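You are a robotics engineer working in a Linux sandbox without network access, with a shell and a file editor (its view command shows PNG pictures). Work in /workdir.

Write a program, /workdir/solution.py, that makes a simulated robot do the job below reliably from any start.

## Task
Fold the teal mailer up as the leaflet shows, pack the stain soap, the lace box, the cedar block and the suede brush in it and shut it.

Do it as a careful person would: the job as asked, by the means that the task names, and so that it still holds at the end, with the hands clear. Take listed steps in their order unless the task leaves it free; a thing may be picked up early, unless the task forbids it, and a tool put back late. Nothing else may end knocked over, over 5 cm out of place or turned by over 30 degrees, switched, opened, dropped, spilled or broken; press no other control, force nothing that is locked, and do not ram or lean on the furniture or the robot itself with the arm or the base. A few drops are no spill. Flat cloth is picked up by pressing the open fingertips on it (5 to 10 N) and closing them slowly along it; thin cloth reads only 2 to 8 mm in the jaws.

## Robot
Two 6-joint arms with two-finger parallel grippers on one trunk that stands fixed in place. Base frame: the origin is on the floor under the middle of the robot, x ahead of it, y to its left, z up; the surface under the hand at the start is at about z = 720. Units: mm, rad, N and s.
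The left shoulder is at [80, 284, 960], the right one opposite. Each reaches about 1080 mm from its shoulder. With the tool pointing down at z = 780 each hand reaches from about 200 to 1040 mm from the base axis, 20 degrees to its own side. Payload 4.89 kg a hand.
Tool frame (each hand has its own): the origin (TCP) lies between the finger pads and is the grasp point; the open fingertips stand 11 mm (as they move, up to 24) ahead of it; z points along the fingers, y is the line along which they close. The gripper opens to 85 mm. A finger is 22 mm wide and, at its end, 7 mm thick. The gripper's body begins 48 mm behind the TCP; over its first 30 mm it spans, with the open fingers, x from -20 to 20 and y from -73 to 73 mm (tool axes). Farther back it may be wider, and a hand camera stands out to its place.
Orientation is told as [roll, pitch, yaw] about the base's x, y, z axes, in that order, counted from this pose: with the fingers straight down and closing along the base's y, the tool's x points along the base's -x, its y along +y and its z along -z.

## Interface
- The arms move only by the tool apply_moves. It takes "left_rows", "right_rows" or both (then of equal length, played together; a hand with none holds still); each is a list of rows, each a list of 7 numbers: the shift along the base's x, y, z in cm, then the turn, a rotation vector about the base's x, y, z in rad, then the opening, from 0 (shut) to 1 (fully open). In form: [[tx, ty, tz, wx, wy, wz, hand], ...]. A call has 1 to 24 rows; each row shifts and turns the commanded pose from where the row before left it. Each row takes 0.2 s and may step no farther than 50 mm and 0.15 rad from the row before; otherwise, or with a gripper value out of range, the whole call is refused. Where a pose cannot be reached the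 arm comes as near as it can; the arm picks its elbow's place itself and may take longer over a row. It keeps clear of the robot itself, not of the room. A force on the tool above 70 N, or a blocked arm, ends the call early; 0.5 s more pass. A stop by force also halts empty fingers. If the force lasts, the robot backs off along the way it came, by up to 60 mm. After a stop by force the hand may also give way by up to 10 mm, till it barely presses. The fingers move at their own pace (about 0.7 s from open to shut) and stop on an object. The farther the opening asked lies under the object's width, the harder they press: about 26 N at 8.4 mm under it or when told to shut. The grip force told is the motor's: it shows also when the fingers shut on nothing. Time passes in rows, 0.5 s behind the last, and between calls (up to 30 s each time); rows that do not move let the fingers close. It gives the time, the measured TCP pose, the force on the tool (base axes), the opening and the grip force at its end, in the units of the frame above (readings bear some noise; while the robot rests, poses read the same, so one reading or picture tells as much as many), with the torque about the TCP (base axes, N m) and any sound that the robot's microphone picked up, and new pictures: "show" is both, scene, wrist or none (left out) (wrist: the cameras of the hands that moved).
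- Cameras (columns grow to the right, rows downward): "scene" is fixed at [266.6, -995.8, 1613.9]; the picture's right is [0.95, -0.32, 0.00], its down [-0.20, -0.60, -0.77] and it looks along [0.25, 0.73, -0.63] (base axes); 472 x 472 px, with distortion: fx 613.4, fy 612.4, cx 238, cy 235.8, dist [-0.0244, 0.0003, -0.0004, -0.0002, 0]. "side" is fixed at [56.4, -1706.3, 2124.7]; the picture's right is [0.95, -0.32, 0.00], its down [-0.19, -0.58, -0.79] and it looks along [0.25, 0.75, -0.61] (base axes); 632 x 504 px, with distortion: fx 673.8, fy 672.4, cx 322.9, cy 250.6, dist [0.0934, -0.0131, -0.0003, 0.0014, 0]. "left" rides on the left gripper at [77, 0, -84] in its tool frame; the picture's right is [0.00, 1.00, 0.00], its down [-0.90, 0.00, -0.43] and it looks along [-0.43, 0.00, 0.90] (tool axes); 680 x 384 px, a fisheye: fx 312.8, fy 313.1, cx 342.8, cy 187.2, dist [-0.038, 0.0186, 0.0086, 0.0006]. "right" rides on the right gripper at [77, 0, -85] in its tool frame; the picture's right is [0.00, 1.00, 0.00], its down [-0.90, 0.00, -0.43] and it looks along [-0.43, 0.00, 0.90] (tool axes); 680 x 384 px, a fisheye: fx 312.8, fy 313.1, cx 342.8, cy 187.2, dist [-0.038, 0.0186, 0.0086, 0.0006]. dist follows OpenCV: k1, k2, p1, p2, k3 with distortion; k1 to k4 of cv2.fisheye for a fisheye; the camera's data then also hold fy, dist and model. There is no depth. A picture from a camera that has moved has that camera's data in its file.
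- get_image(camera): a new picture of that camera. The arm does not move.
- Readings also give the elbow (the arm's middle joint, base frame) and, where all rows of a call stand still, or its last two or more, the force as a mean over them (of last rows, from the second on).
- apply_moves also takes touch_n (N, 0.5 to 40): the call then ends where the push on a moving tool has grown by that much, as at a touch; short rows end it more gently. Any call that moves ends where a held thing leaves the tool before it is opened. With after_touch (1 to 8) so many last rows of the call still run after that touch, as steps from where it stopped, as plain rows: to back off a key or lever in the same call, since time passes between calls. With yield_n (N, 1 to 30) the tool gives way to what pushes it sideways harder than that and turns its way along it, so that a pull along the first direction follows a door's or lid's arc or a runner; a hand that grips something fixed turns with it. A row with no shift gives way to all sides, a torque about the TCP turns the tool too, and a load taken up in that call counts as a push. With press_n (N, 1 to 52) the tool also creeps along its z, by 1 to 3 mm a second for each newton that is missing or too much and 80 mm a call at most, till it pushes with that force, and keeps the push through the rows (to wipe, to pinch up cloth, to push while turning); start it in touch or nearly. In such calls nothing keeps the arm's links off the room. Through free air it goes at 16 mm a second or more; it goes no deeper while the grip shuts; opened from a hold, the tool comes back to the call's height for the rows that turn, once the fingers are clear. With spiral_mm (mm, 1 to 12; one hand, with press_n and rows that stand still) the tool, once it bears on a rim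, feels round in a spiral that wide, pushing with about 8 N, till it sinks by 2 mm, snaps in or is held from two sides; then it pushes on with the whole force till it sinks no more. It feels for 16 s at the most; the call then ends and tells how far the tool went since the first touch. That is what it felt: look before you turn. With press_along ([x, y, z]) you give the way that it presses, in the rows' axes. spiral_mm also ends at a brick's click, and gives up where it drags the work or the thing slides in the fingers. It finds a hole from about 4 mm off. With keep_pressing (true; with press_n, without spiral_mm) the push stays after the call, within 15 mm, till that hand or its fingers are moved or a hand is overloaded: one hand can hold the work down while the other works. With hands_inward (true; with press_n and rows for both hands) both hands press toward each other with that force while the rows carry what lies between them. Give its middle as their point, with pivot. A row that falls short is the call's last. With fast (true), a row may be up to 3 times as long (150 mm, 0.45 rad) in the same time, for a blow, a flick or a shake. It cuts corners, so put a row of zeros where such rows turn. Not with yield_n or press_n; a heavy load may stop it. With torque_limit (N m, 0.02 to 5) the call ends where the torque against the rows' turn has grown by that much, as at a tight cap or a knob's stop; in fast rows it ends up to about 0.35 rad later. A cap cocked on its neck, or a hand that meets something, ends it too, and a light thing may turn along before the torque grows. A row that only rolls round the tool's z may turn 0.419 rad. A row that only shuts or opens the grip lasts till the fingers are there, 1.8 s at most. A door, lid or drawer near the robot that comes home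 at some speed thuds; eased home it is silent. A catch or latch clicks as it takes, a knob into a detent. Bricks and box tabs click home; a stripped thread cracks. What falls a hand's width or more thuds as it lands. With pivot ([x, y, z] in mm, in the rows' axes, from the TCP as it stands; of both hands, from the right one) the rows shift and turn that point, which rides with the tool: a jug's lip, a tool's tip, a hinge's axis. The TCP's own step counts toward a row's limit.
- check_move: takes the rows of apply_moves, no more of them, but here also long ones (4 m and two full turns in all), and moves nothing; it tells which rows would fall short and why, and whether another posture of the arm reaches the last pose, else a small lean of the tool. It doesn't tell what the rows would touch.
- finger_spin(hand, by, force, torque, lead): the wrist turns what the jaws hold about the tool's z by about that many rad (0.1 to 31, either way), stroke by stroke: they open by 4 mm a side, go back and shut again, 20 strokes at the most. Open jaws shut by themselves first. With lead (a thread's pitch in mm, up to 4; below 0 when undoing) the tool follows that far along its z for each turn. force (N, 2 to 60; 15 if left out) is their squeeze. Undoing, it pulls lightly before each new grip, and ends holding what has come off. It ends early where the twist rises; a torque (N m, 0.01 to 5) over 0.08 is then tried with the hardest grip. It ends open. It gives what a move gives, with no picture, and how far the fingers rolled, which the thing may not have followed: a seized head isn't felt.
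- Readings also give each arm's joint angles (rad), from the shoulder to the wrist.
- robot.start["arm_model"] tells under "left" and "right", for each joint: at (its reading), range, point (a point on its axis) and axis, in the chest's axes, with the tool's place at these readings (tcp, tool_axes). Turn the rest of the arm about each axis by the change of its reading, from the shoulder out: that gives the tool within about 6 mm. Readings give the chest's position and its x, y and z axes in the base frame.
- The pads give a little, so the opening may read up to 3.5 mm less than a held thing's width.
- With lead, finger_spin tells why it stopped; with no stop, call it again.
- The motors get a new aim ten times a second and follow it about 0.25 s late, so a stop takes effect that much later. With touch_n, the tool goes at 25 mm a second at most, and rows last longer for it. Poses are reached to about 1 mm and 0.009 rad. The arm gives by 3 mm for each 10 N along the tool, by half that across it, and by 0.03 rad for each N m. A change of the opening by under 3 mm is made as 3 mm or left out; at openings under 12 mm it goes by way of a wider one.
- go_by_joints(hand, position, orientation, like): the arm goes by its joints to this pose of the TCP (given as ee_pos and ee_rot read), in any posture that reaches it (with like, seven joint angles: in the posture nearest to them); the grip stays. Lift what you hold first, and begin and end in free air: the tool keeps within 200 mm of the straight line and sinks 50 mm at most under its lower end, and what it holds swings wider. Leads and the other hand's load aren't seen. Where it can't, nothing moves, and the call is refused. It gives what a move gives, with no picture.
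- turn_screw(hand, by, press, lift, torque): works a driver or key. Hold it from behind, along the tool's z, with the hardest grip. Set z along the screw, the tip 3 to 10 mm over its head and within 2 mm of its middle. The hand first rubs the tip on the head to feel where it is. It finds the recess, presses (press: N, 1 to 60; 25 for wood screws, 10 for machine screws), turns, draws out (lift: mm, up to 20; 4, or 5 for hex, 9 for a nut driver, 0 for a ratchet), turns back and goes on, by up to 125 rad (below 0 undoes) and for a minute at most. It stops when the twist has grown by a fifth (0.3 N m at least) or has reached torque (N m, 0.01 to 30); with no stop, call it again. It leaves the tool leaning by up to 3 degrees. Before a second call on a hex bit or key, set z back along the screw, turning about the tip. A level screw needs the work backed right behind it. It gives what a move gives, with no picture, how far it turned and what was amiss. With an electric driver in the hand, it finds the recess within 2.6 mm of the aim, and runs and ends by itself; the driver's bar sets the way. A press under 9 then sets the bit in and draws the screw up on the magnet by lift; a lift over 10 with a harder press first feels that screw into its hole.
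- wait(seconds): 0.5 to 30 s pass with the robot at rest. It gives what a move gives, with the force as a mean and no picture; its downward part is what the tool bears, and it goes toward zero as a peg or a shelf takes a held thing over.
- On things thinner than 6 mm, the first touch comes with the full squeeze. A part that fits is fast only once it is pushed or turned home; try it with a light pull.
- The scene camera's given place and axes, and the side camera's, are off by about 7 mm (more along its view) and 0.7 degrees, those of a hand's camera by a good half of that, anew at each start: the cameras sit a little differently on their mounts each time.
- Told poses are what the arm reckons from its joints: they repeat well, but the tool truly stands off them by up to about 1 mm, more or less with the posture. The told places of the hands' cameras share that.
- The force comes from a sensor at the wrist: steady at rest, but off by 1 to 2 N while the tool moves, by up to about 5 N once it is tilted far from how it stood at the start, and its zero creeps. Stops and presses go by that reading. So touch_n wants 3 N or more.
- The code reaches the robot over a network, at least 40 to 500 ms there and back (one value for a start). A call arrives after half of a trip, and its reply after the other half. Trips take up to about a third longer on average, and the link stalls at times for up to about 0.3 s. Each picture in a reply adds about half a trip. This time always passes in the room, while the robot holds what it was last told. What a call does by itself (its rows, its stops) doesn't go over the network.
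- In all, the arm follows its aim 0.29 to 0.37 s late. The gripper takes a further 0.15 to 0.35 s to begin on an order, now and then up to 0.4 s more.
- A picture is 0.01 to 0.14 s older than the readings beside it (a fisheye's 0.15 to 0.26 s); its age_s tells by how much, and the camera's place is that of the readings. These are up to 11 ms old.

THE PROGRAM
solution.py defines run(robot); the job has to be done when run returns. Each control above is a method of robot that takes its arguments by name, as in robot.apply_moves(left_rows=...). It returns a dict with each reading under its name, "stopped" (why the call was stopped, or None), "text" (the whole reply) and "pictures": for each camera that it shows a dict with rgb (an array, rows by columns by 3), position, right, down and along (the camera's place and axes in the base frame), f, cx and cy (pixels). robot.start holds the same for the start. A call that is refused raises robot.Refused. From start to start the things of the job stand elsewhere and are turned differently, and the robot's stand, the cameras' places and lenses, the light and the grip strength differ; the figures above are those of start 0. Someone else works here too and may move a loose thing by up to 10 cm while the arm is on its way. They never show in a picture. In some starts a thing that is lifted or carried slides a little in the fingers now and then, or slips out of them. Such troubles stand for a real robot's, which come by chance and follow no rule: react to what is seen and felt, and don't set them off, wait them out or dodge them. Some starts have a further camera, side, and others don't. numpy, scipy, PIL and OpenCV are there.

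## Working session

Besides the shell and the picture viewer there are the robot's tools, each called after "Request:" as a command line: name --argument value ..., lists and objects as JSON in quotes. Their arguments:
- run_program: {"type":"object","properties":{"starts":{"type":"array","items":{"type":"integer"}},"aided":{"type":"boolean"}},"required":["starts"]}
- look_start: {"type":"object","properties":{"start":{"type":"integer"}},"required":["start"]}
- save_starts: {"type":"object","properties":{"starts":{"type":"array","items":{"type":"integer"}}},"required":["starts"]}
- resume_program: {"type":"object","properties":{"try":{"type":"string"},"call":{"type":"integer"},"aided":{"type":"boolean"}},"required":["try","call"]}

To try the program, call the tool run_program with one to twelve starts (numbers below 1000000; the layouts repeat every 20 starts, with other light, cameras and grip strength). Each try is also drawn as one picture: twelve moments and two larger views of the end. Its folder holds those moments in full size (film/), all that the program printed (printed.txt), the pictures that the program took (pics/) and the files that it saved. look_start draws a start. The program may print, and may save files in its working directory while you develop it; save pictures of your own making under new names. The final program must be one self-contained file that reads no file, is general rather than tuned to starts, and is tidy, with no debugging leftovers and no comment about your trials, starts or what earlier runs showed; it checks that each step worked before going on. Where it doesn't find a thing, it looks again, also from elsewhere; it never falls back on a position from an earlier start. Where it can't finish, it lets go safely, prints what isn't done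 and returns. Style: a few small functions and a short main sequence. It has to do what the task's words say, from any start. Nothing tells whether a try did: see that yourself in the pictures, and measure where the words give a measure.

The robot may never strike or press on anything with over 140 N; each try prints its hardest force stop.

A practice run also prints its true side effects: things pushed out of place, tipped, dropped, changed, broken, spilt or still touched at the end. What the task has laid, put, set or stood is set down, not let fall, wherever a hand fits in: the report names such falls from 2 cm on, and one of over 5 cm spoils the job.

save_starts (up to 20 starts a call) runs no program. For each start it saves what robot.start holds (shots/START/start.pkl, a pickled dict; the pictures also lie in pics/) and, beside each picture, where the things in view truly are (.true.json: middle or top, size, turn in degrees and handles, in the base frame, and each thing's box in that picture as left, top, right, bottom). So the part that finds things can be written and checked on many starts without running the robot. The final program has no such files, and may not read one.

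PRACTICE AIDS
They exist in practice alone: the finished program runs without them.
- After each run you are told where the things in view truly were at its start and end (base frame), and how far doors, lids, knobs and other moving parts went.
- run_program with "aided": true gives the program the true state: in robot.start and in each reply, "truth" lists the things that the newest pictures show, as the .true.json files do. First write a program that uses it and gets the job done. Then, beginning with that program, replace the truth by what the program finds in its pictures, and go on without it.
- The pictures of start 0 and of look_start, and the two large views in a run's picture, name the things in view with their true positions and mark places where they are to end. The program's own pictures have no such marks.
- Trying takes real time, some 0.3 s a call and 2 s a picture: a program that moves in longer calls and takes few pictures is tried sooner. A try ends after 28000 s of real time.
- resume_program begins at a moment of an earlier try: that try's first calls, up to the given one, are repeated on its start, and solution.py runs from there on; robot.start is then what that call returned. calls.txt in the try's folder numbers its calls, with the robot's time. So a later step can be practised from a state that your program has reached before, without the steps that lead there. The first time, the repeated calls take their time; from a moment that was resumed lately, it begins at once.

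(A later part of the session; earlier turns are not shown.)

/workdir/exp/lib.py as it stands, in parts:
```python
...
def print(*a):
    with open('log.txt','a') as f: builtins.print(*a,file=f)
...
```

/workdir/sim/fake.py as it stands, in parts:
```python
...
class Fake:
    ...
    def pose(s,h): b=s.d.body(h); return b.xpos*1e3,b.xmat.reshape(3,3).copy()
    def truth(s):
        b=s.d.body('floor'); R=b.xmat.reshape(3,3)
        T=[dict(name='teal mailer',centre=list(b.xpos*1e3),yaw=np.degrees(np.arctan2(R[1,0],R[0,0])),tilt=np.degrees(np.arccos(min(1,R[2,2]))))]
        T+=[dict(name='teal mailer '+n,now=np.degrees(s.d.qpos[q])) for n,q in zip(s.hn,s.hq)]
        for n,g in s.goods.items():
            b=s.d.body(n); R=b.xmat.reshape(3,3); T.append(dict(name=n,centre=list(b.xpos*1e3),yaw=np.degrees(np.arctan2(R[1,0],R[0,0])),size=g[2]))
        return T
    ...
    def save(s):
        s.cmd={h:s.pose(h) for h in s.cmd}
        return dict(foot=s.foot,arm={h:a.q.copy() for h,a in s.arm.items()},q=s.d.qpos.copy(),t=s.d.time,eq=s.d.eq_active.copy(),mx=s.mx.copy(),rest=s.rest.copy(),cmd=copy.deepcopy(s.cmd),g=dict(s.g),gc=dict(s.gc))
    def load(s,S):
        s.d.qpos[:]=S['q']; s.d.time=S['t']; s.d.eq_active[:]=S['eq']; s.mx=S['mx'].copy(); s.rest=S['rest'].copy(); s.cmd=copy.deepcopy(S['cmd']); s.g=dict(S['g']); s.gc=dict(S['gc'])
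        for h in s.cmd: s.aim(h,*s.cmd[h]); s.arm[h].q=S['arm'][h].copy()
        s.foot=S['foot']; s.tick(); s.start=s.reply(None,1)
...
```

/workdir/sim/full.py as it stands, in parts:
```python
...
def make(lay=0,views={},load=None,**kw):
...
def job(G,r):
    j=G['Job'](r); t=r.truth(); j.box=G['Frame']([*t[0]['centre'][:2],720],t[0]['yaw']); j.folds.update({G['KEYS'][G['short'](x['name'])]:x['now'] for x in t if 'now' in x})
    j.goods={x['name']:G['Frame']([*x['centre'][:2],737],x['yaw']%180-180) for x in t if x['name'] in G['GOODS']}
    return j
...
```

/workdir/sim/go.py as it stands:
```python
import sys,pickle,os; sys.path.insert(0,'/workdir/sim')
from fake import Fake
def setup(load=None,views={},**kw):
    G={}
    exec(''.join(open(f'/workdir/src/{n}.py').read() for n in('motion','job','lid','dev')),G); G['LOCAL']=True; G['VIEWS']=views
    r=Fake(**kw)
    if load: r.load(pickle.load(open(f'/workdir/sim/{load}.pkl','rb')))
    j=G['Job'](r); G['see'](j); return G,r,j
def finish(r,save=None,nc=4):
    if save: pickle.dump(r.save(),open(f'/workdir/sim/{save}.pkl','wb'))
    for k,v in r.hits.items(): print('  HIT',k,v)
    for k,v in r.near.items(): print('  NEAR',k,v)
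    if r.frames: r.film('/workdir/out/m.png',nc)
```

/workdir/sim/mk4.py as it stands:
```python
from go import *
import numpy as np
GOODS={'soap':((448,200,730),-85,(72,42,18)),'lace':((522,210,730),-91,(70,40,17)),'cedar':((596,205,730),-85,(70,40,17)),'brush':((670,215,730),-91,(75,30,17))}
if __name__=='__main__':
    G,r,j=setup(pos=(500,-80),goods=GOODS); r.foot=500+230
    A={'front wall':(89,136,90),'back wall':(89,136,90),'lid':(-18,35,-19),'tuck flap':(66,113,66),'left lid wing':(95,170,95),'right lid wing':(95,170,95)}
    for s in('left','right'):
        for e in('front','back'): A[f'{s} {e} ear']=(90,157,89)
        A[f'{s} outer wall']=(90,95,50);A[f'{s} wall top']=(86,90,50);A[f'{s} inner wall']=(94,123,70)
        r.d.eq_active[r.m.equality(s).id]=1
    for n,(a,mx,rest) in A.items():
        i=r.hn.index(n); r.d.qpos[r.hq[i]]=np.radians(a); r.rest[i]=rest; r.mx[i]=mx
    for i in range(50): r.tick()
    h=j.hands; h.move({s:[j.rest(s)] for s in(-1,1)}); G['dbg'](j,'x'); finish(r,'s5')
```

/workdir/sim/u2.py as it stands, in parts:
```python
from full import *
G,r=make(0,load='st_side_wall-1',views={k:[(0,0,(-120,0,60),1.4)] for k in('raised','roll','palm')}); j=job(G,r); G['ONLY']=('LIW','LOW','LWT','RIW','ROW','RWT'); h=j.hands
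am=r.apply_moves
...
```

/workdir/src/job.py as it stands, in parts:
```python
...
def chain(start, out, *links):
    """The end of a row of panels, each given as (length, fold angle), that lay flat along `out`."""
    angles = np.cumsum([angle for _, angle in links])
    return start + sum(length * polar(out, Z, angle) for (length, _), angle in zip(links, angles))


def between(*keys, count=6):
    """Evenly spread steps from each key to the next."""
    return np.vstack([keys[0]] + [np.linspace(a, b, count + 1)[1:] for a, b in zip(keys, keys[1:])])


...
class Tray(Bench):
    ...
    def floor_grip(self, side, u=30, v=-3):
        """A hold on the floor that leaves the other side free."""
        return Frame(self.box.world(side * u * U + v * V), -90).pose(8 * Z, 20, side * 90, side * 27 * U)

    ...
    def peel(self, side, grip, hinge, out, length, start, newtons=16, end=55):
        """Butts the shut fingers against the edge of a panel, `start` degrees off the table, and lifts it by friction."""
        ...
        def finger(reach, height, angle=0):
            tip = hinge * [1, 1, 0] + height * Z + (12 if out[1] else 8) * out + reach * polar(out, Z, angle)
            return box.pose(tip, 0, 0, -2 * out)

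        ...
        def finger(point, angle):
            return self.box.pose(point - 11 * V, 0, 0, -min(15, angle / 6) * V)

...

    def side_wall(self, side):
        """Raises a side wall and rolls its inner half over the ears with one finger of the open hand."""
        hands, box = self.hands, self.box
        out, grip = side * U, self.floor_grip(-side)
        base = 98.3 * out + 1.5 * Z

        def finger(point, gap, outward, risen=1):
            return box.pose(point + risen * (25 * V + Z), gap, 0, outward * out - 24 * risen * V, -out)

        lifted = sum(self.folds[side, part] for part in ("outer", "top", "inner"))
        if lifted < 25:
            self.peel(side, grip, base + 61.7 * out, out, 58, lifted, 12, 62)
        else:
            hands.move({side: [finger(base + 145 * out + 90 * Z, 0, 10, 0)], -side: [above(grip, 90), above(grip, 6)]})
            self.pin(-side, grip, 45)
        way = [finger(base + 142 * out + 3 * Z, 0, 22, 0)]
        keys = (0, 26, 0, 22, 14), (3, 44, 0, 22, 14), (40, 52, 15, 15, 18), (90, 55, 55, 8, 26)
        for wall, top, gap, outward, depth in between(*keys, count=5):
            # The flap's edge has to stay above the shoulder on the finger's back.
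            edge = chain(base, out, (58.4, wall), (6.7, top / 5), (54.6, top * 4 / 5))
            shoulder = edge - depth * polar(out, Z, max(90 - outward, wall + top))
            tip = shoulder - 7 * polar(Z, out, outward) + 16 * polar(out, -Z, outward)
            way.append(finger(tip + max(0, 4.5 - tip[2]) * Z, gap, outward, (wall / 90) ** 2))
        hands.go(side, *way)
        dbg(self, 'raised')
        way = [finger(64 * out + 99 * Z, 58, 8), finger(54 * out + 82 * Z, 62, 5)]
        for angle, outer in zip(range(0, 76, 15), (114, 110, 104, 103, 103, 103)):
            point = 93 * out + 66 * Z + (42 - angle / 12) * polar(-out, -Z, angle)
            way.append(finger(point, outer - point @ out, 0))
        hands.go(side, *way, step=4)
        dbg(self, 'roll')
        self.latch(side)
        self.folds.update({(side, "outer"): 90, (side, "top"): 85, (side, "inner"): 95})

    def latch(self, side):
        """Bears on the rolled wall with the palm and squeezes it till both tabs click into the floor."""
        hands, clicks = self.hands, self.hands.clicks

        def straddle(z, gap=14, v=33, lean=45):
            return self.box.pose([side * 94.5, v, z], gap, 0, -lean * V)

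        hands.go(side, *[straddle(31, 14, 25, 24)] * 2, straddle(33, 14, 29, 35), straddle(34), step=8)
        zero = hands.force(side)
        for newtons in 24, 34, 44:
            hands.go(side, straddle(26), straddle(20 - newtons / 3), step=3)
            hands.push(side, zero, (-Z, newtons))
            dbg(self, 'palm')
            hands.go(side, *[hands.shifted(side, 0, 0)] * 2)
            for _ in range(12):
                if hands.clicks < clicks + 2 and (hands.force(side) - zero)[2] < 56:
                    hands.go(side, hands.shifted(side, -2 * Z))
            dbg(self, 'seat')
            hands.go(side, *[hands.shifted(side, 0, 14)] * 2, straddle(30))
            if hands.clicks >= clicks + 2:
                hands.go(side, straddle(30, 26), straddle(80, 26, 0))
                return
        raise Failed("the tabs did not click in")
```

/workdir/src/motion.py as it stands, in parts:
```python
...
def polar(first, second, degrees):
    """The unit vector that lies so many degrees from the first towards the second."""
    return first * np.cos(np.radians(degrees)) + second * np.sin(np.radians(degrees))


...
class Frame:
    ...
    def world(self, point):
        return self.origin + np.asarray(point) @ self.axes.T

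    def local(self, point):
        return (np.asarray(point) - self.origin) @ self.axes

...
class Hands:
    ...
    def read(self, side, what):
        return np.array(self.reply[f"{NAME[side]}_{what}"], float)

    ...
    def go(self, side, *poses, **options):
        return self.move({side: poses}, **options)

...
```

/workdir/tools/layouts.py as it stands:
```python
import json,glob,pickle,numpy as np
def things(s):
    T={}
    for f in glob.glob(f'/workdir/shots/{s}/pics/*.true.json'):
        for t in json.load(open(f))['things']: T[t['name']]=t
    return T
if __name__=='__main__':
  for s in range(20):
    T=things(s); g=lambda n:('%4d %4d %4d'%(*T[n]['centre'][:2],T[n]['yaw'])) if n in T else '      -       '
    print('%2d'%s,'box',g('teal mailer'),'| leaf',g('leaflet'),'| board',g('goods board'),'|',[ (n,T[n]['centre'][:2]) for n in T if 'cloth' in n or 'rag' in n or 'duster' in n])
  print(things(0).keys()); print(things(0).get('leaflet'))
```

View /workdir/out/a.png

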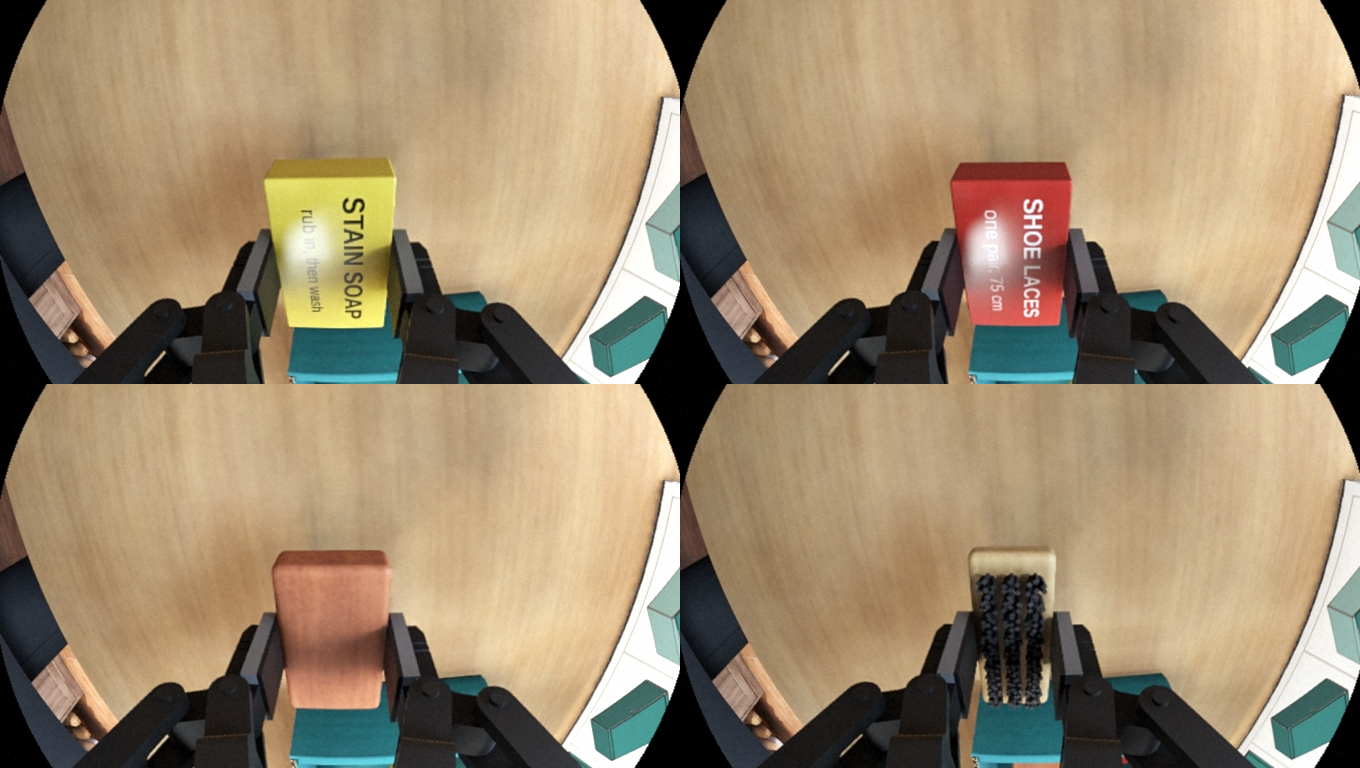

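```bash
cd /workdir && wc -l sim/fake.py sim/full.py && grep -n -i -E "stiff|friction|yield|crease|spring" sim/fake.py sim/full.py sim/mk4.py | cut -c1-220 | head -40; sed -n 1,200p sim/full.py | cut -c1-200
```

```text
  195 sim/fake.py
   40 sim/full.py
  235 total
sim/fake.py:1:"""Rough local stand-in for the robot: two floating compliant grippers, card with plastic creases."""
sim/fake.py:42:                x=f'<body name="{n}" pos="{f(*(o-po)/1e3,0)}"><joint name="{n}" axis="{f(*p[3],0)}" range="-100 {123 if "inner" in n else 178}" armature="2e-5" damping="{p[5]*2e-5}" stiffness="1" frictionl
sim/fake.py:43:            x+=f'<geom name="{n}" {g} density="170" friction="{mu_c}" contype="1" conaffinity="7"/>'
sim/fake.py:49:            G=lambda n,a:f'<geom name="{h} {n}" {a} contype="{bit}" conaffinity="{oth|1}" priority="1" friction="{mu_f}" mass="0.001"/>'
sim/fake.py:51:            for i,a in enumerate(('1 0 0','0 1 0','0 0 1')): x+=f'<joint name="{h}{i}" type="slide" axis="{a}" stiffness="{(5500,5500,3500)[i]}" damping="150"/>'
sim/fake.py:52:            x+=f'<joint name="{h}b" type="ball" stiffness="33" damping=".8"/>'
sim/fake.py:57:                x+=f'<body name="{h}{k}" gravcomp="1"><inertial pos="0 0 0" mass=".1" diaginertia="1e-4 1e-4 1e-4"/><joint name="{h}{k}y" type="slide" axis="0 {t} 0" damping="60" range="0 .0427"/><joint na
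sim/fake.py:68:        gx=''.join(f'<body name="{n}" pos="{f(*np.array(p)/1e3)}" euler="0 0 {yw}"><freejoint/><geom name="{n}" type="box" size="{f(*np.array(sz)/2e3)}" mass=".035" friction=".5" contype="1" conaffinity="7
sim/fake.py:71:        <geom name="table" type="plane" pos="0 0 .72" size="2 2 .1" friction="{mu_t}" contype="1" conaffinity="7"/>{card}{hands}{gx}</worldbody>
sim/fake.py:78:            s.aim(h,*s.cmd[h]); a=m.joint(h+'0').qposadr[0]; s.d.qpos[a:a+7]=m.qpos_spring[a:a+7]
sim/fake.py:86:        a=s.m.joint(h+'0').qposadr[0]; s.m.qpos_spring[a:a+3]=p/1e3; s.m.qpos_spring[a+3:a+7]=np.roll(Rot.from_matrix(R).as_quat(),1)
sim/fake.py:93:        w=np.minimum(1,s.mx/50); k=s.My*(1-.38*w)/np.radians(rng); fr=.19*s.My*w; m.dof_frictionloss[m.jnt_dofadr[s.hj]]=fr+1e-5; m.jnt_stiffness[s.hj]=k; m.qpos_spring[s.hq]=np.radians(s.rest)-fr/k
sim/fake.py:97:                d.actuator(h+k).ctrl=s.g[h]/2e3-(.005 if s.gc[h]<1 and s.g[h]<1 else 0); m.qpos_spring[m.joint(h+k+'z').qposadr[0]]=e/1e3
import sys,pickle,cv2,numpy as np; sys.path.insert(0,'/workdir/sim'); sys.path.insert(0,'/workdir/tools')
from fake import Fake
from layouts import things
def make(lay=0,views={},load=None,**kw):
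    G={}
    exec(''.join(open(f'/workdir/src/{n}.py').read() for n in('motion','vision','job','lid','dev')),G); G['LOCAL']=True; G['VIEWS']=views
    T=things(lay); m=T['teal mailer']; SZ={'stain soap':(72,42,18),'lace box':(70,40,17),'cedar block':(70,40,17),'suede brush':(75,30,17)}
    goods={g:((*T[g]['centre'][:2],730),T[g]['yaw'],SZ[g]) for g in SZ}
    COL={'stain soap':(220,205,50),'lace box':(180,40,45),'cedar block':(200,120,85),'suede brush':(30,30,30)}
    r=Fake(pos=m['centre'][:2],yaw=m['yaw'],goods=goods,**kw); r.foot=foot=T['leaflet']['centre'][0]-96
    G['BOARD']=720.
    def get_image(camera):
        p,R=r.pose(camera); c=dict(position=p+R@[77,0,-84],right=R@[0,1,0],down=R@[-.903,0,-.4295],along=R@[-.4295,0,.903],f=312.8,fy=313.1,cx=342.8,cy=187.2,dist=np.array([-.038,.0186,.0086,.0006]))
        c['rgb']=im=np.full((384,680,3),(173,140,102),np.uint8); v=G['View'](c,np.array([2,-2,1,.2,.1,-.2])); t=r.truth(); F={G['KEYS'][G['short'](x['name'])]:x['now'] for x in t if 'now' in x}
        fill=lambda P,col:cv2.fillPoly(im,[np.round(8*P).astype(np.int32)],col,shift=3)
        fill(v.project(np.array([[foot+25,-150,720],[foot+25,-50,720],[foot+90,-50,720],[foot+90,-150,720]])),(40,150,160))
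        for f in v.faces(G['outlines'](G['Frame']([*t[0]['centre'][:2],720],t[0]['yaw']),F)): fill(f,(60,190,205))
        for x in t:
            if x['name'] in COL and F['lid']<60:
                a,b=np.array(G['GOODS'][x['name']][0])/2; fill(v.project(G['Frame'](x['centre'],x['yaw']).world([[a,b,8],[a,-b,8],[-a,-b,8],[-a,b,8]])),COL[x['name']])
        return dict(pictures={camera:c},truth=t)
    r.get_image=get_image
    if load: r.load(pickle.load(open(f'/workdir/sim/{load}.pkl','rb')))
    return G,r
def finish(r,save=None,nc=4):
    if save: pickle.dump(r.save(),open(f'/workdir/sim/{save}.pkl','wb'))
    for k,v in r.hits.items(): print('  HIT',k,v)
    for k,v in r.near.items(): print('  NEAR',k,v)
    if r.frames: r.film('/workdir/out/m.png',nc)
def job(G,r):
    j=G['Job'](r); t=r.truth(); j.box=G['Frame']([*t[0]['centre'][:2],720],t[0]['yaw']); j.folds.update({G['KEYS'][G['short'](x['name'])]:x['now'] for x in t if 'now' in x})
    j.goods={x['name']:G['Frame']([*x['centre'][:2],737],x['yaw']%180-180) for x in t if x['name'] in G['GOODS']}
    return j
if __name__=='__main__':
    G,r=make(int(sys.argv[1])); f0=G['Bench'].fold
    def fold(s,action,e,*a):
        pickle.dump(r.save(),open('/workdir/sim/st_%s%s.pkl'%(action.__name__,''.join(map(str,a))),'wb')); f0(s,action,e,*a)
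    G['Bench'].fold=fold
    try: G['run'](r)
    finally: finish(r)
```

```bash
cd /workdir && sed -n 8,34p sim/fake.py | cut -c1-260; sed -n 52,64p sim/fake.py | cut -c1-330; sed -n 72,112p sim/fake.py | cut -c1-260
```

```text
    P=[('floor',None,(0,0),None,rectp(-98.2,98.2,-61.5,61.5),0),
       ('front wall','floor',(0,-61.5),(-1,0),rectp(-95,95,-119,-61.5),190),
       ('back wall','floor',(0,61.5),(1,0),rectp(-95,95,61.5,119.7),190),
       ('lid','back wall',(0,119.7),(1,0),rectp(-87,87,119.7,239.3),174),
       ('tuck flap','lid',(0,239.3),(1,0),[(-82,239.3),(82,239.3),(82,272),(77,284),(65,290),(-65,290),(-77,284),(-82,272)],164)]
    for s,n in((1,'right'),(-1,'left')):
        m=lambda L,t=1:[(s*u,t*v) for u,v in L]
        ear=[(95,65.1),(148,65.1),(151,67),(151,102),(127,115),(95,118)]
        P+=[(n+' front ear','front wall',(s*95,-90),(0,-s),m(ear,-1),54),
            (n+' back ear','back wall',(s*95,90),(0,-s),m(ear),54),
            (n+' outer wall','floor',(s*98.3,0),(0,-s),m(rectp(98.3,156.7,-61.5,61.5)),123),
            (n+' wall top',n+' outer wall',(s*156.7,0),(0,-s),m(rectp(156.7,163.4,-58,58)),116),
            (n+' inner wall',n+' wall top',(s*163.4,0),(0,-s),m([(163.4,-58),(218,-55),(218,55),(163.4,58)]),116),
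            (n+' lid wing','lid',(s*87,175),(0,-s),m([(87,122),(97,125),(107,132),(116,142),(124,153),(130,164),(134,172),(134,214),(87,231)]),109)]
    return P
f=lambda *a:' '.join('%.6g'%x for x in a)
def ext(gap):
    y=37-(85-gap)/2; return 11+np.sqrt(57.5**2-y*y)-44
class Refused(Exception): pass
class Fake:
    Refused=Refused
    def __init__(s,pos=(464,-100),yaw=-90,mu_t=.45,mu_f=.6,mu_c=.45,my=.95,seed=0,goods=None,noise=.3):
        s.P=panels(); s.rng=np.random.default_rng(seed); s.noise=noise
        assets=''
        def body(n):
            nonlocal assets
            p=[q for q in s.P if q[0]==n][0]; o=np.array(p[2]); pts=np.array(p[4])-o
            x+=f'<joint name="{h}b" type="ball" stiffness="33" damping=".8"/>'
            x+=G('palm','type="box" pos="0 0 -.08" size=".02 .036 .022"')+G('body','type="cylinder" pos="0 0 -.175" size=".038 .095"')
            x+=G('cam','type="box" pos=".0815 0 -.098" size=".0165 .016 .016"')+G('arm','type="box" pos=".05 0 -.117" size=".035 .012 .004"')+G('box2','type="box" pos="-.045 0 -.101" size=".012 .017 .019"')
            x+=G('wrist','type="sphere" pos="0 0 -.242" size=".06"')
            for k,t in(('a',1),('b',-1)):
                x+=f'<body name="{h}{k}" gravcomp="1"><inertial pos="0 0 0" mass=".1" diaginertia="1e-4 1e-4 1e-4"/><joint name="{h}{k}y" type="slide" axis="0 {t} 0" damping="60" range="0 .0427"/><joint name="{h}{k}z" type="slide" axis="0 0 1" stiffness="50000" damping="100"/>'
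                x+=G(k+'pad',f'type="box" pos="0 {t*.0035} -.01875" size=".011 .0035 .01875"')
                x+=G(k+'shd',f'type="box" pos="0 {t*.0115} -.022" size=".008 .0045 .015"')
                vs=[(xx,t*y,-z) for xx in(-.0135,.0135) for y,z in((.004,.034),(.009,.034),(.030,.047),(.030,.056),(.004,.049))]
                assets+=f'<mesh name="{h}{k}f" vertex="{f(*np.ravel(vs))}"/>'
                x+=G(k+'fol',f'type="mesh" mesh="{h}{k}f"')+'</body>'
                x+=G(k+'link','type="box" pos=".001 .001 0" euler="10 0 0" size=".02 .005 .033"')+G(k+'coup','type="box" pos=".001 .001 0" euler="10 0 0" size=".0135 .005 .033"')
                act+=f'<position name="{h}{k}" joint="{h}{k}y" kp="6000" forcerange="-26 26"/>'
        <equality>{eq}<connect name="right" site1="right inner wall" site2="rs" active="false" solref=".01 1"/><connect name="left" site1="left inner wall" site2="ls" active="false" solref=".01 1"/></equality><actuator>{act}</actuator></mujoco>'''
        s.m=mujoco.MjModel.from_xml_string(xml); s.d=mujoco.MjData(s.m); m=s.m
        s.hn=[p[0] for p in s.P[1:]]; s.hj=np.array([m.joint(n).id for n in s.hn]); s.hq=m.jnt_qposadr[s.hj]
        s.My=np.array([p[5] for p in s.P[1:]])*my*1e-3; s.mx=np.zeros(len(s.hn)); s.rest=np.zeros(len(s.hn))
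        s.cmd={'left':(np.array([500,400,1000.]),DOWN.copy()),'right':(np.array([500,-400,1000.]),DOWN.copy())}; s.g={'left':85.,'right':85.}; s.gc=dict(s.g)
        for h in s.cmd:
            s.aim(h,*s.cmd[h]); a=m.joint(h+'0').qposadr[0]; s.d.qpos[a:a+7]=m.qpos_spring[a:a+7]
            for k in 'ab': s.d.joint(h+k+'y').qpos=.0425; s.d.joint(h+k+'z').qpos=.011
        s.arm={h:Arm(h) for h in s.cmd}; s.foot=None; s.near={}
        for h in s.cmd: s.arm[h].ik(*s.cmd[h],60)
        s.hits={}; s.frames=[]; s.tag=''; s.sound=[]; s.fmax=0
        for i in range(10): s.tick()
        s.start=s.reply(None,True)
    def aim(s,h,p,R):
        a=s.m.joint(h+'0').qposadr[0]; s.m.qpos_spring[a:a+3]=p/1e3; s.m.qpos_spring[a+3:a+7]=np.roll(Rot.from_matrix(R).as_quat(),1)
    def gap(s,h): return 1e3*float(s.d.joint(h+'ay').qpos[0]+s.d.joint(h+'by').qpos[0])
    def tick(s):
        m,d=s.m,s.d
        th=np.degrees(d.qpos[s.hq]); s.mx=np.maximum(s.mx,abs(th))
        rng=np.maximum(10,s.mx*(1-.53*(1-np.exp(-s.mx/28)))*np.minimum(1,s.mx/20)); e=np.maximum(0,th-s.rest)
        s.rest+=np.sign(e)*np.maximum(0,abs(e)-rng)+np.sign(e)*np.maximum(0,abs(e)-.87*rng)*.02/5
        w=np.minimum(1,s.mx/50); k=s.My*(1-.38*w)/np.radians(rng); fr=.19*s.My*w; m.dof_frictionloss[m.jnt_dofadr[s.hj]]=fr+1e-5; m.jnt_stiffness[s.hj]=k; m.qpos_spring[s.hq]=np.radians(s.rest)-fr/k
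        for h in s.g:
            s.g[h]+=np.clip(s.gc[h]-s.g[h],-2.4,2.4); gap=np.clip(s.gap(h),0,85); e=ext(gap)
            for k,t in(('a',1),('b',-1)):
                d.actuator(h+k).ctrl=s.g[h]/2e3-(.005 if s.gc[h]<1 and s.g[h]<1 else 0); m.qpos_spring[m.joint(h+k+'z').qposadr[0]]=e/1e3
                for n,A,B in(('link',(gap/2+8,e-44),(13,-77)),('coup',(gap/2+26,e-51),(57+11*gap/85,-62-22*gap/85))):
                    g=m.geom(f'{h} {k}{n}'); A=np.array(A); B=np.array(B); c=(A+B)/2; v=A-B; an=-np.arctan2(t*v[0],v[1])
                    g.pos=[0,t*c[0]/1e3,c[1]/1e3]; g.size[2]=np.hypot(*v)/2e3+.002; g.quat=[np.cos(an/2),np.sin(an/2),0,0]
            if not d.eq_active[m.equality(h).id] and np.linalg.norm(d.site(h+' inner wall').xpos-d.site(h[0]+'s').xpos)<.0025 and d.time>1:
                d.eq_active[m.equality(h).id]=1; s.sound.append('click, click')
        m.opt.disableflags|=mujoco.mjtDisableBit.mjDSBL_MIDPHASE
        mujoco.mj_step(m,d,20); mujoco.mj_rnePostConstraint(m,d)
        F=np.zeros(6)
        for i in range(d.ncon):
            a,b=m.geom(d.contact[i].geom1).name,m.geom(d.contact[i].geom2).name
            ha,hb=[x.split()[-1] in('palm','body','cam','arm','box2','wrist') or x[-3:] in('fol','ink','oup') for x in(a,b)]
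            if ha or hb or (a.endswith('pad') and b.endswith('pad')):
                mujoco.mj_contactForce(m,d,i,F)
                if F[0]>.05: k=(s.tag,a,b); s.hits[k]=max(s.hits.get(k,0),round(F[0],1))
    def check(s):
```

```bash
cd /workdir && cat > sim/u3.py <<'E'
import sys,itertools,io,contextlib
from full import *
src=open('/workdir/src/job.py').read()
body=src[src.index('    def side_wall'):src.index('    def latch')]
V={'now':[],
 'low':[("finger(64 * out + 99 * Z, 58, 8), finger(54 * out + 82 * Z, 62, 5)","finger(88 * out + 88 * Z, 58, 8), finger(68 * out + 86 * Z, 58, 8), finger(55 * out + 78 * Z, 62, 5)")],
 'deep':[("(40, 52, 15, 15, 18), (90, 55, 55, 8, 26)","(40, 52, 15, 15, 26), (90, 55, 55, 8, 36)")],
 'shal':[("(40, 52, 15, 15, 18), (90, 55, 55, 8, 26)","(40, 52, 15, 15, 18), (90, 55, 55, 8, 18)")],
}
for name in sys.argv[1:]:
  b=body
  for k in name.split('+'):
    for a,c in V[k]: assert a in b; b=b.replace(a,c)
  for soft,mu,du in itertools.product((.55,.8),(.3,.6),(-3,3)):
    G,r=make(0,load='st_side_wall-1',mu_f=mu); j=job(G,r)
    for i,n in enumerate(r.hn):
        if 'inner' in n: r.My[i]*=soft
    exec('class X(Job):\n'+b,G); j.__class__=G['X']; out=[]
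    def dbg(job,tag):
        F={G['short'](x['name']):x['now'] for x in r.truth() if 'now' in x}
        if tag=='peeled': j.box=G['Frame'](j.box.world([du,0,0]),j.box.yaw)
        if tag in('raised','roll','palm'): out.append('%s %.0f/%.0f/%.0f'%(tag,F['LOW'],F['LWT'],F['LIW']))
    G['dbg']=dbg; G['note']=lambda r:0
    try: j.side_wall(-1); res='ok'
    except G['Failed'] as e: res='FAIL '+str(e)[:25]
    print(name,soft,mu,du,res,*out,flush=True)
E
(python3 sim/u3.py now low > out/1.txt &) ; python3 sim/u3.py deep shal > out/2.txt; sleep 15; cat out/1.txt out/2.txt
```

```text
now 0.55 0.3 -3 FAIL the tabs did not click in raised 0/-0/38 roll 0/-0/38 palm 0/-0/38 palm 0/-0/37 palm 0/-0/37
now 0.55 0.3 3 FAIL the tabs did not click in raised 0/-0/38 roll 0/-0/38 palm 0/-0/38 palm 0/-0/37 palm 0/-0/37
now 0.55 0.6 -3 FAIL the tabs did not click in raised 3/-0/42 roll 3/-0/42 palm 2/-0/42 palm 0/-0/41 palm 0/-0/41
now 0.55 0.6 3 FAIL the tabs did not click in raised 3/-0/42 roll 3/-0/42 palm 3/-0/42 palm 0/-0/41 palm 0/-0/41
now 0.8 0.3 -3 FAIL force raised 81/9/78 roll 82/1/29
now 0.8 0.3 3 FAIL force raised 81/9/78 roll 82/1/29
now 0.8 0.6 -3 FAIL the tabs did not click in raised 63/8/95 roll 18/35/125 palm 0/58/125 palm 0/49/129 palm 0/50/128
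now 0.8 0.6 3 FAIL the tabs did not click in raised 63/8/95 roll 18/35/125 palm 0/58/125 palm 1/53/125 palm 0/53/125
low 0.55 0.3 -3 FAIL the tabs did not click in raised 0/-0/38 roll 0/-0/38 palm 0/-0/38 palm 0/-0/37 palm 0/-0/37
low 0.55 0.3 3 FAIL the tabs did not click in raised 0/-0/38 roll 0/-0/38 palm 0/-0/38 palm 0/-0/37 palm 0/-0/37
low 0.55 0.6 -3 FAIL the tabs did not click in raised 3/-0/42 roll 3/-0/42 palm 2/-0/42 palm 0/-0/41 palm 0/-0/41
low 0.55 0.6 3 FAIL the tabs did not click in raised 3/-0/42 roll 3/-0/42 palm 3/-0/42 palm 0/-0/41 palm 0/-0/41
low 0.8 0.3 -3 ok raised 81/9/78 roll 89/36/118 palm 89/90/89
low 0.8 0.3 3 ok raised 81/9/78 roll 89/36/118 palm 90/73/100
low 0.8 0.6 -3 FAIL force raised 63/8/95
low 0.8 0.6 3 FAIL force raised 63/8/95
deep 0.55 0.3 -3 FAIL the tabs did not click in raised 0/-0/45 roll 0/-0/45 palm 0/-0/44 palm 0/-0/44 palm 0/-0/44
deep 0.55 0.3 3 FAIL the tabs did not click in raised 0/-0/45 roll 0/-0/45 palm 0/-0/44 palm 0/-0/44 palm 0/-0/44
deep 0.55 0.6 -3 FAIL the tabs did not click in raised 4/-0/47 roll 4/-0/47 palm 3/-0/47 palm 0/-0/46 palm 0/-0/46
deep 0.55 0.6 3 FAIL the tabs did not click in raised 4/-0/47 roll 4/-0/47 palm 4/-0/47 palm 1/-0/46 palm 0/-0/46
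deep 0.8 0.3 -3 FAIL the tabs did not click in raised 50/8/106 roll 8/33/124 palm 0/58/125 palm 0/49/129 palm 0/50/128
deep 0.8 0.3 3 FAIL the tabs did not click in raised 50/8/106 roll 8/33/124 palm 1/52/125 palm 1/52/126 palm 0/53/126
deep 0.8 0.6 -3 FAIL the tabs did not click in raised 19/4/81 roll 2/24/122 palm 0/46/130 palm 0/49/129 palm 0/50/128
deep 0.8 0.6 3 FAIL the tabs did not click in raised 19/4/81 roll 2/24/122 palm 0/51/126 palm 0/53/125 palm 0/53/125
shal 0.55 0.3 -3 FAIL the tabs did not click in raised 0/-0/38 roll 0/-0/38 palm 0/-0/38 palm 0/-0/37 palm 0/-0/37
shal 0.55 0.3 3 FAIL the tabs did not click in raised 0/-0/38 roll 0/-0/38 palm 0/-0/38 palm 0/-0/37 palm 0/-0/37
shal 0.55 0.6 -3 FAIL the tabs did not click in raised 3/-0/42 roll 3/-0/42 palm 2/-0/41 palm 0/-0/41 palm 0/-0/40
shal 0.55 0.6 3 FAIL the tabs did not click in raised 3/-0/42 roll 3/-0/42 palm 3/-0/41 palm 0/-0/41 palm 0/-0/40
shal 0.8 0.3 -3 ok raised 89/9/61 roll 89/37/118 palm 89/90/89
shal 0.8 0.3 3 ok raised 89/9/61 roll 89/37/118 palm 90/73/100
shal 0.8 0.6 -3 FAIL force raised 74/9/82
shal 0.8 0.6 3 FAIL force raised 74/9/82
```

```bash
cd /workdir && grep -n -A8 "def save" sim/fake.py | cut -c1-250; cat > sim/u4.py <<'E'
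import sys,itertools,copy
from full import *
CASES=list(itertools.product((.65,.8,1.05),(.3,.7)))
W={}
def world(soft,mu,peel):
    if (soft,mu,peel) not in W:
        G,r=make(0,load='st_side_wall-1',mu_f=mu); j=job(G,r); G['dbg']=lambda *a:0; G['note']=lambda r:0
        for i,n in enumerate(r.hn):
            if 'inner' in n: r.My[i]*=soft
        U,V,Z=np.eye(3); j.peel(-1,j.floor_grip(1),-160*U+1.5*Z,-U,58,0,12,peel)
        W[soft,mu,peel]=G,r,j,copy.deepcopy(r.save()),dict(j.hands.aim),j.box
    G,r,j,st,aim,box=W[soft,mu,peel]; r.load(copy.deepcopy(st)); j.hands.aim=dict(aim); j.box=box
    return G,r,j
def trial(keys,over,soft,mu,du,peel=62,trace=False):
    G,r,j=world(soft,mu,peel); U,V,Z=np.eye(3); polar,chain,between=G['polar'],G['chain'],G['between']
    box=G['Frame'](j.box.world([du,0,0]),j.box.yaw); hands=j.hands; side=-1; out=-U; base=98.3*out+1.5*Z; res=[]
    def ang():
        F={G['short'](x['name']):x['now'] for x in r.truth() if 'now' in x}; return F['LOW'],F['LWT']+F['LIW']
    def finger(point, gap, outward, risen=1):
        return box.pose(point + risen * (25 * V + Z), gap, 0, outward * out - 24 * risen * V, -out)
    way = [finger(base + 142 * out + 3 * Z, 0, keys[0][3], 0)]
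    for wall, top, gap, outward, depth in between(*keys, count=5):
        edge = chain(base, out, (58.4, wall), (6.7, top / 5), (54.6, top * 4 / 5))
        shoulder = edge - depth * polar(out, Z, max(90 - outward, wall + top))
        tip = shoulder - 7 * polar(Z, out, outward) + 16 * polar(out, -Z, outward)
        way.append(finger(tip + max(0, 4.5 - tip[2]) * Z, gap, outward, (wall / 90) ** 2))
    try:
        for a in range(0,len(way)-2,5):
            hands.go(side,*way[(a+2 if a else 0):a+7]); res.append('%.0f/%.0f'%ang())
        hands.go(side,*[finger(u*out+z*Z,g,o) for u,z,g,o in over],step=4); res.append('| %.0f/%.0f'%ang())
        way=[]
        for angle, outer in zip(range(0, 76, 15), (114, 110, 104, 103, 103, 103)):
            point = 93 * out + 66 * Z + (42 - angle / 12) * polar(-out, -Z, angle)
            way.append(finger(point, outer - point @ out, 0))
        hands.go(side,*way,step=4); a,b=ang(); res.append('| %.0f/%.0f'%(a,b)); ok=a>85 and b>135
    except G['Failed'] as e: ok=False; res.append('F')
    return ok,res
def test(name,keys,over,dus=(0,),**k):
    for soft,mu in CASES:
        for du in dus:
            ok,res=trial(keys,over,soft,mu,du,**k); print(name,soft,mu,du,'ok  ' if ok else 'FAIL',*res,flush=True)
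OV=(64,99,58,8),(54,82,62,5)
LOW=(80,96,58,8),(66,90,58,8),(55,78,62,5)
if __name__=='__main__':
  if sys.argv[1]=='1':
    test('now',((0,26,0,22,14),(3,44,0,22,14),(40,52,15,15,18),(90,55,55,8,26)),OV)
    test('A',((0,26,0,22,14),(0,52,0,22,26),(40,45,15,15,20),(90,45,55,8,14)),LOW)
  else:
    test('B',((0,26,0,35,14),(0,42,0,35,24),(40,35,15,25,18),(90,40,55,8,14)),LOW)
    test('C',((0,26,0,35,14),(0,46,0,35,28),(40,40,15,25,26),(90,40,55,8,16)),LOW)
E
(python3 sim/u4.py 1 > out/1.txt 2>&1 &) ; time python3 sim/u4.py 2 > out/2.txt; sleep 5; cat out/1.txt out/2.txt
```

```text
170:    def save(s):
171-        s.cmd={h:s.pose(h) for h in s.cmd}
172-        return dict(foot=s.foot,arm={h:a.q.copy() for h,a in s.arm.items()},q=s.d.qpos.copy(),t=s.d.time,eq=s.d.eq_active.copy(),mx=s.mx.copy(),rest=s.rest.copy(),cmd=copy.deepcopy(s.cmd),g=dict(s.g),gc=dict(s.gc))
173-    def load(s,S):
174-        s.d.qpos[:]=S['q']; s.d.time=S['t']; s.d.eq_active[:]=S['eq']; s.mx=S['mx'].copy(); s.rest=S['rest'].copy(); s.cmd=copy.deepcopy(S['cmd']); s.g=dict(S['g']); s.gc=dict(S['gc'])
175-        for h in s.cmd: s.aim(h,*s.cmd[h]); s.arm[h].q=S['arm'][h].copy()
176-        s.foot=S['foot']; s.tick(); s.start=s.reply(None,1)
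177-    def snap(s,label='',az=0,el=0,at=(0,0,90),sc=1.1,size=(400,330)):
178-        """az 0: looking along +v; az 90: from the right, looking along -u"""
now 0.65 0.3 0 FAIL 4/41 30/65 9/45 | 9/45 | 9/45
now 0.65 0.7 0 FAIL 2/44 32/64 53/105 | 28/97 | 7/155
now 0.8 0.3 0 FAIL 5/39 33/55 55/98 | 36/77 | 3/147
now 0.8 0.7 0 FAIL 2/43 33/61 56/100 | 32/87 | 9/153
now 1.05 0.3 0 ok   6/37 37/47 85/44 | 90/68 | 89/140
now 1.05 0.7 0 FAIL 3/38 31/54 49/98 | 63/96 F
A 0.65 0.3 0 FAIL 4/43 32/61 28/72 | 29/98 | 6/155
A 0.65 0.7 0 ok   2/46 35/55 74/76 | 83/88 | 90/150
A 0.8 0.3 0 ok   5/42 36/53 80/62 | 90/79 | 89/143
A 0.8 0.7 0 ok   2/45 37/49 79/66 | 90/79 | 89/142
A 1.05 0.3 0 ok   6/38 39/43 87/44 | 91/76 | 89/142
A 1.05 0.7 0 FAIL 1/30 29/43 64/71 | 77/86 F
B 0.65 0.3 0 FAIL 4/34 31/55 32/69 | 35/101 | 9/158
B 0.65 0.7 0 ok   3/36 33/50 70/76 | 82/89 | 90/150
B 0.8 0.3 0 ok   4/33 33/49 77/63 | 90/79 | 89/145
B 0.8 0.7 0 ok   3/35 35/45 77/65 | 90/79 | 89/142
B 1.05 0.3 0 ok   6/31 37/40 87/43 | 91/77 | 89/143
B 1.05 0.7 0 ok   4/33 38/38 85/48 | 91/76 | 89/143
C 0.65 0.3 0 FAIL 4/37 35/51 67/78 | 45/81 | -0/130
C 0.65 0.7 0 ok   3/39 36/49 78/64 | 90/80 | 90/142
C 0.8 0.3 0 ok   5/36 37/47 80/54 | 90/78 | 89/142
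C 0.8 0.7 0 ok   4/38 38/44 83/55 | 91/79 | 89/141
C 1.05 0.3 0 ok   6/33 39/39 87/40 | 91/77 | 89/142
C 1.05 0.7 0 ok   5/36 40/39 87/44 | 91/76 | 89/143
real	0m32.261s
user	0m31.840s
sys	0m0.088s
```

```bash
cd /workdir && cat > sim/u5.py <<'E'
from u4 import *
import u4
u4.CASES[:]=[(.6,.3),(.7,.3),(.6,.8),(1.,.55),(1.2,.9)]
L2=(82,92,58,8),(66,88,58,8),(55,78,62,5)
if sys.argv[1]=='1':
    test('D',((0,26,0,22,14),(0,44,0,38,32),(40,38,15,28,32),(90,38,55,8,26)),LOW)
    test('E',((0,26,0,22,14),(0,44,0,38,32),(40,38,15,28,32),(90,38,55,8,26)),L2)
    test('F',((0,26,0,22,14),(0,44,0,38,32),(40,34,15,28,34),(90,30,55,12,34)),L2)
else:
    test('G',((0,26,0,22,14),(0,44,0,38,30),(50,38,0,35,24),(35,30,0,38,56),(90,25,40,15,54),(90,45,55,8,24)),L2)
    test('H',((0,26,0,22,14),(0,44,0,38,30),(40,36,0,35,30),(50,30,15,35,50),(90,25,40,15,48),(90,45,55,8,24)),L2)
E
(python3 sim/u5.py 1 > out/1.txt 2>&1 &) ; time python3 sim/u5.py 2 > out/2.txt; sleep 12; cat out/1.txt out/2.txt
```

```text
D 0.6 0.3 0 FAIL 4/39 35/50 54/86 | 29/87 | 5/150
D 0.7 0.3 0 FAIL 5/37 36/47 66/66 | 78/89 F
D 0.6 0.8 0 ok   3/41 35/52 75/67 | 89/79 | 89/140
D 1.0 0.55 0 ok   6/35 37/41 84/43 | 91/75 | 89/142
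D 1.2 0.9 0 FAIL 2/21 22/40 49/69 | 68/84 F
E 0.6 0.3 0 FAIL 4/38 35/50 53/86 | 29/86 | 4/148
E 0.7 0.3 0 FAIL 5/37 36/47 64/68 | 80/86 F
E 0.6 0.8 0 ok   3/40 35/52 75/67 | 90/78 | 89/140
E 1.0 0.55 0 ok   5/36 37/42 84/43 | 91/73 | 89/142
E 1.2 0.9 0 FAIL 2/20 22/40 47/69 | 68/81 F
F 0.6 0.3 0 FAIL 4/38 33/51 45/80 | 14/40 | 14/40
F 0.7 0.3 0 FAIL 5/37 34/47 50/61 | 67/91 F
F 0.6 0.8 0 ok   3/40 33/53 66/76 | 87/80 | 89/140
F 1.0 0.55 0 ok   6/35 35/42 79/42 | 91/72 | 89/141
F 1.2 0.9 0 FAIL 2/20 19/42 36/74 | 62/87 F
G 0.6 0.3 0 FAIL 4/38 43/49 32/45 52/45 56/47 | 59/92 F
G 0.7 0.3 0 FAIL 5/37 45/45 33/43 56/41 62/41 | 69/85 F
G 0.6 0.8 0 FAIL 3/40 45/45 7/97 36/89 43/87 | 14/46 | 14/46
G 1.0 0.55 0 FAIL 5/35 48/37 21/50 54/44 68/40 | 79/75 F
G 1.2 0.9 0 FAIL 2/20 32/38 16/31 32/49 51/37 | 58/73 | 2/120
H 0.6 0.3 0 FAIL 4/37 32/50 31/50 34/52 37/60 | 30/102 | 1/129
H 0.7 0.3 0 FAIL 4/36 33/46 33/45 39/46 43/50 | 46/89 | 4/130
H 0.6 0.8 0 FAIL 3/40 34/47 26/80 42/83 49/80 | 55/104 F
H 1.0 0.55 0 FAIL 5/35 37/38 37/37 58/40 70/38 | 84/70 F
H 1.2 0.9 0 FAIL 2/20 21/39 18/47 33/50 49/41 | 58/73 | 2/119
real	0m29.202s
user	0m29.104s
sys	0m0.052s
```

```bash
cd /workdir && python3 - <<'E'
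s=open('sim/u4.py').read()
s=s.replace("W[soft,mu,peel]=G,r,j,copy.deepcopy(r.save()),dict(j.hands.aim),j.box","cmd=copy.deepcopy(r.cmd); st=copy.deepcopy(r.save()); st['cmd']=cmd; W[soft,mu,peel]=G,r,j,st,dict(j.hands.aim),j.box")
s=s.replace("ok=a>85 and b>135","ok=a>85 and b>135; res.append('box %s'%box.local(r.truth()[0]['centre'])[:2].round())")
open('sim/u4.py','w').write(s)
s=open('sim/u5.py').read()
s=s.replace("    test('D'","    test('now',((0,26,0,22,14),(3,44,0,22,14),(40,52,15,15,18),(90,55,55,8,26)),OV)\n    test('C',((0,26,0,35,14),(0,46,0,35,28),(40,40,15,25,26),(90,40,55,8,16)),LOW)\n    #")
open('sim/u5.py','w').write(s)
E
(python3 sim/u5.py 1 > out/1.txt 2>&1 &) ; time python3 sim/u5.py 2 > out/2.txt; sleep 22; cat out/1.txt out/2.txt
```

```text
now 0.6 0.3 0 FAIL 4/41 13/86 4/39 | 4/39 | 4/39 box [1. 0.]
now 0.7 0.3 0 FAIL 4/40 30/70 22/90 | 12/47 | 12/46 box [1. 0.]
now 0.6 0.8 0 FAIL 2/44 28/73 15/97 | 10/47 | 10/47 box [1. 0.]
now 1.0 0.55 0 ok   4/39 39/55 91/65 | 90/75 | 89/149 box [-1.  0.]
now 1.2 0.9 0 ok   1/42 34/57 72/87 | 80/82 | 89/157 box [0. 0.]
C 0.6 0.3 0 FAIL 4/38 35/54 68/84 | 43/99 F
C 0.7 0.3 0 ok   4/37 36/51 84/59 | 90/81 | 89/154 box [-1.  0.]
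C 0.6 0.8 0 ok   2/40 35/54 75/76 | 87/85 | 90/154 box [-1.  0.]
C 1.0 0.55 0 ok   5/35 41/40 90/44 | 91/79 | 89/149 box [-1.  0.]
C 1.2 0.9 0 FAIL F
E 0.6 0.3 0 ok   4/39 36/51 84/61 | 90/82 | 90/156 box [-0.  0.]
E 0.7 0.3 0 ok   5/37 38/47 88/50 | 90/81 | 89/154 box [-0.  0.]
E 0.6 0.8 0 ok   3/40 36/52 76/79 | 90/82 | 90/153 box [-1.  0.]
E 1.0 0.55 0 ok   6/35 39/43 90/42 | 91/79 | 89/149 box [-1.  0.]
E 1.2 0.9 0 ok   5/32 37/38 89/37 | 95/67 | 89/149 box [0. 0.]
F 0.6 0.3 0 ok   4/39 34/52 85/59 | 90/82 | 90/155 box [-0.  0.]
F 0.7 0.3 0 ok   4/37 36/48 88/46 | 90/81 | 89/154 box [-0.  0.]
F 0.6 0.8 0 FAIL 3/40 34/54 67/93 | 42/99 F
F 1.0 0.55 0 ok   6/35 37/43 89/40 | 91/79 | 89/149 box [-1.  0.]
F 1.2 0.9 0 ok   5/32 36/38 88/35 | 95/67 | 89/148 box [0. 0.]
G 0.6 0.3 0 ok   4/38 42/54 33/45 90/28 93/46 | 90/81 | 89/152 box [-0.  0.]
G 0.7 0.3 0 ok   4/37 46/45 35/42 90/28 93/45 | 91/80 | 89/151 box [-0.  0.]
G 0.6 0.8 0 FAIL 3/40 42/55 3/107 26/130 23/86 | 15/65 | 15/65 box [1. 0.]
G 1.0 0.55 0 ok   5/34 49/38 31/47 90/26 93/39 | 92/77 | 89/148 box [-0.  0.]
G 1.2 0.9 0 ok   5/33 48/32 19/55 73/90 83/58 | 91/73 | 89/153 box [1. 2.]
H 0.6 0.3 0 FAIL 4/38 33/51 32/104 15/101 17/92 | 12/61 | 12/60 box [1. 0.]
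H 0.7 0.3 0 ok   4/37 35/45 49/39 90/37 92/47 | 90/80 | 89/153 box [-1.  0.]
H 0.6 0.8 0 FAIL 3/40 34/50 27/106 13/102 21/88 | 11/61 | 11/61 box [1. 0.]
H 1.0 0.55 0 ok   5/34 38/38 50/35 90/33 94/39 | 92/77 | 89/148 box [-1.  0.]
H 1.2 0.9 0 ok   5/33 36/34 36/67 86/40 90/41 | 94/69 | 89/150 box [0. 0.]
real	0m24.822s
user	0m24.649s
sys	0m0.058s
```

```bash
cd /workdir && cat > sim/u5.py <<'E'
from u4 import *
import u4
u4.CASES[:]=[(.7,.3),(.7,.8),(1.,.55),(1.2,.9)]
L2=(82,92,58,8),(66,88,58,8),(55,78,62,5)
test('E',((0,26,0,22,14),(0,44,0,38,32),(40,38,15,28,32),(90,38,55,8,26)),L2,dus=(-4,4),peel=int(sys.argv[1]))
for k,v in list(W.values())[-2][1].hits.items(): print(k,v)
E
(python3 sim/u5.py 62 > out/1.txt 2>&1 &) ; time python3 sim/u5.py 55 > out/2.txt; sleep 3; cat out/1.txt out/2.txt
```

```text
E 0.7 0.3 -4 ok   4/35 33/50 83/56 | 90/80 | 89/155 box [2. 0.]
E 0.7 0.3 4 ok   2/44 40/52 90/52 | 90/82 | 89/147 box [-3.  0.]
E 0.7 0.8 -4 ok   3/37 33/50 75/75 | 90/80 | 89/153 box [1. 0.]
E 0.7 0.8 4 ok   2/44 38/56 86/62 | 90/82 | 89/146 box [-4.  0.]
E 1.0 0.55 -4 ok   5/33 37/40 88/41 | 91/78 | 89/150 box [2. 0.]
E 1.0 0.55 4 ok   2/45 42/44 91/48 | 91/79 | 89/148 box [-3.  0.]
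E 1.2 0.9 -4 ok   4/31 35/37 87/35 | 95/66 | 89/149 box [3. 0.]
E 1.2 0.9 4 ok   3/39 39/40 90/40 | 95/69 | 89/148 box [-2.  0.]
('', 'left inner wall', 'left bfol') 2.0
E 0.7 0.3 -4 ok   5/34 35/45 86/46 | 90/80 | 89/155 box [2. 0.]
E 0.7 0.3 4 ok   2/44 41/48 90/50 | 90/82 | 89/147 box [-3.  0.]
E 0.7 0.8 -4 ok   3/36 34/46 81/62 | 90/80 | 89/153 box [1. 0.]
E 0.7 0.8 4 ok   2/44 39/53 90/51 | 90/82 | 89/146 box [-4.  0.]
E 1.0 0.55 -4 ok   6/31 38/37 90/36 | 91/77 | 89/151 box [2. 0.]
E 1.0 0.55 4 ok   2/45 44/36 92/43 | 92/77 | 89/148 box [-3.  0.]
E 1.2 0.9 -4 FAIL -0/14 F
E 1.2 0.9 4 FAIL F
('', 'left inner wall', 'left bfol') 4.2
real	0m15.316s
user	0m15.213s
sys	0m0.040s
```

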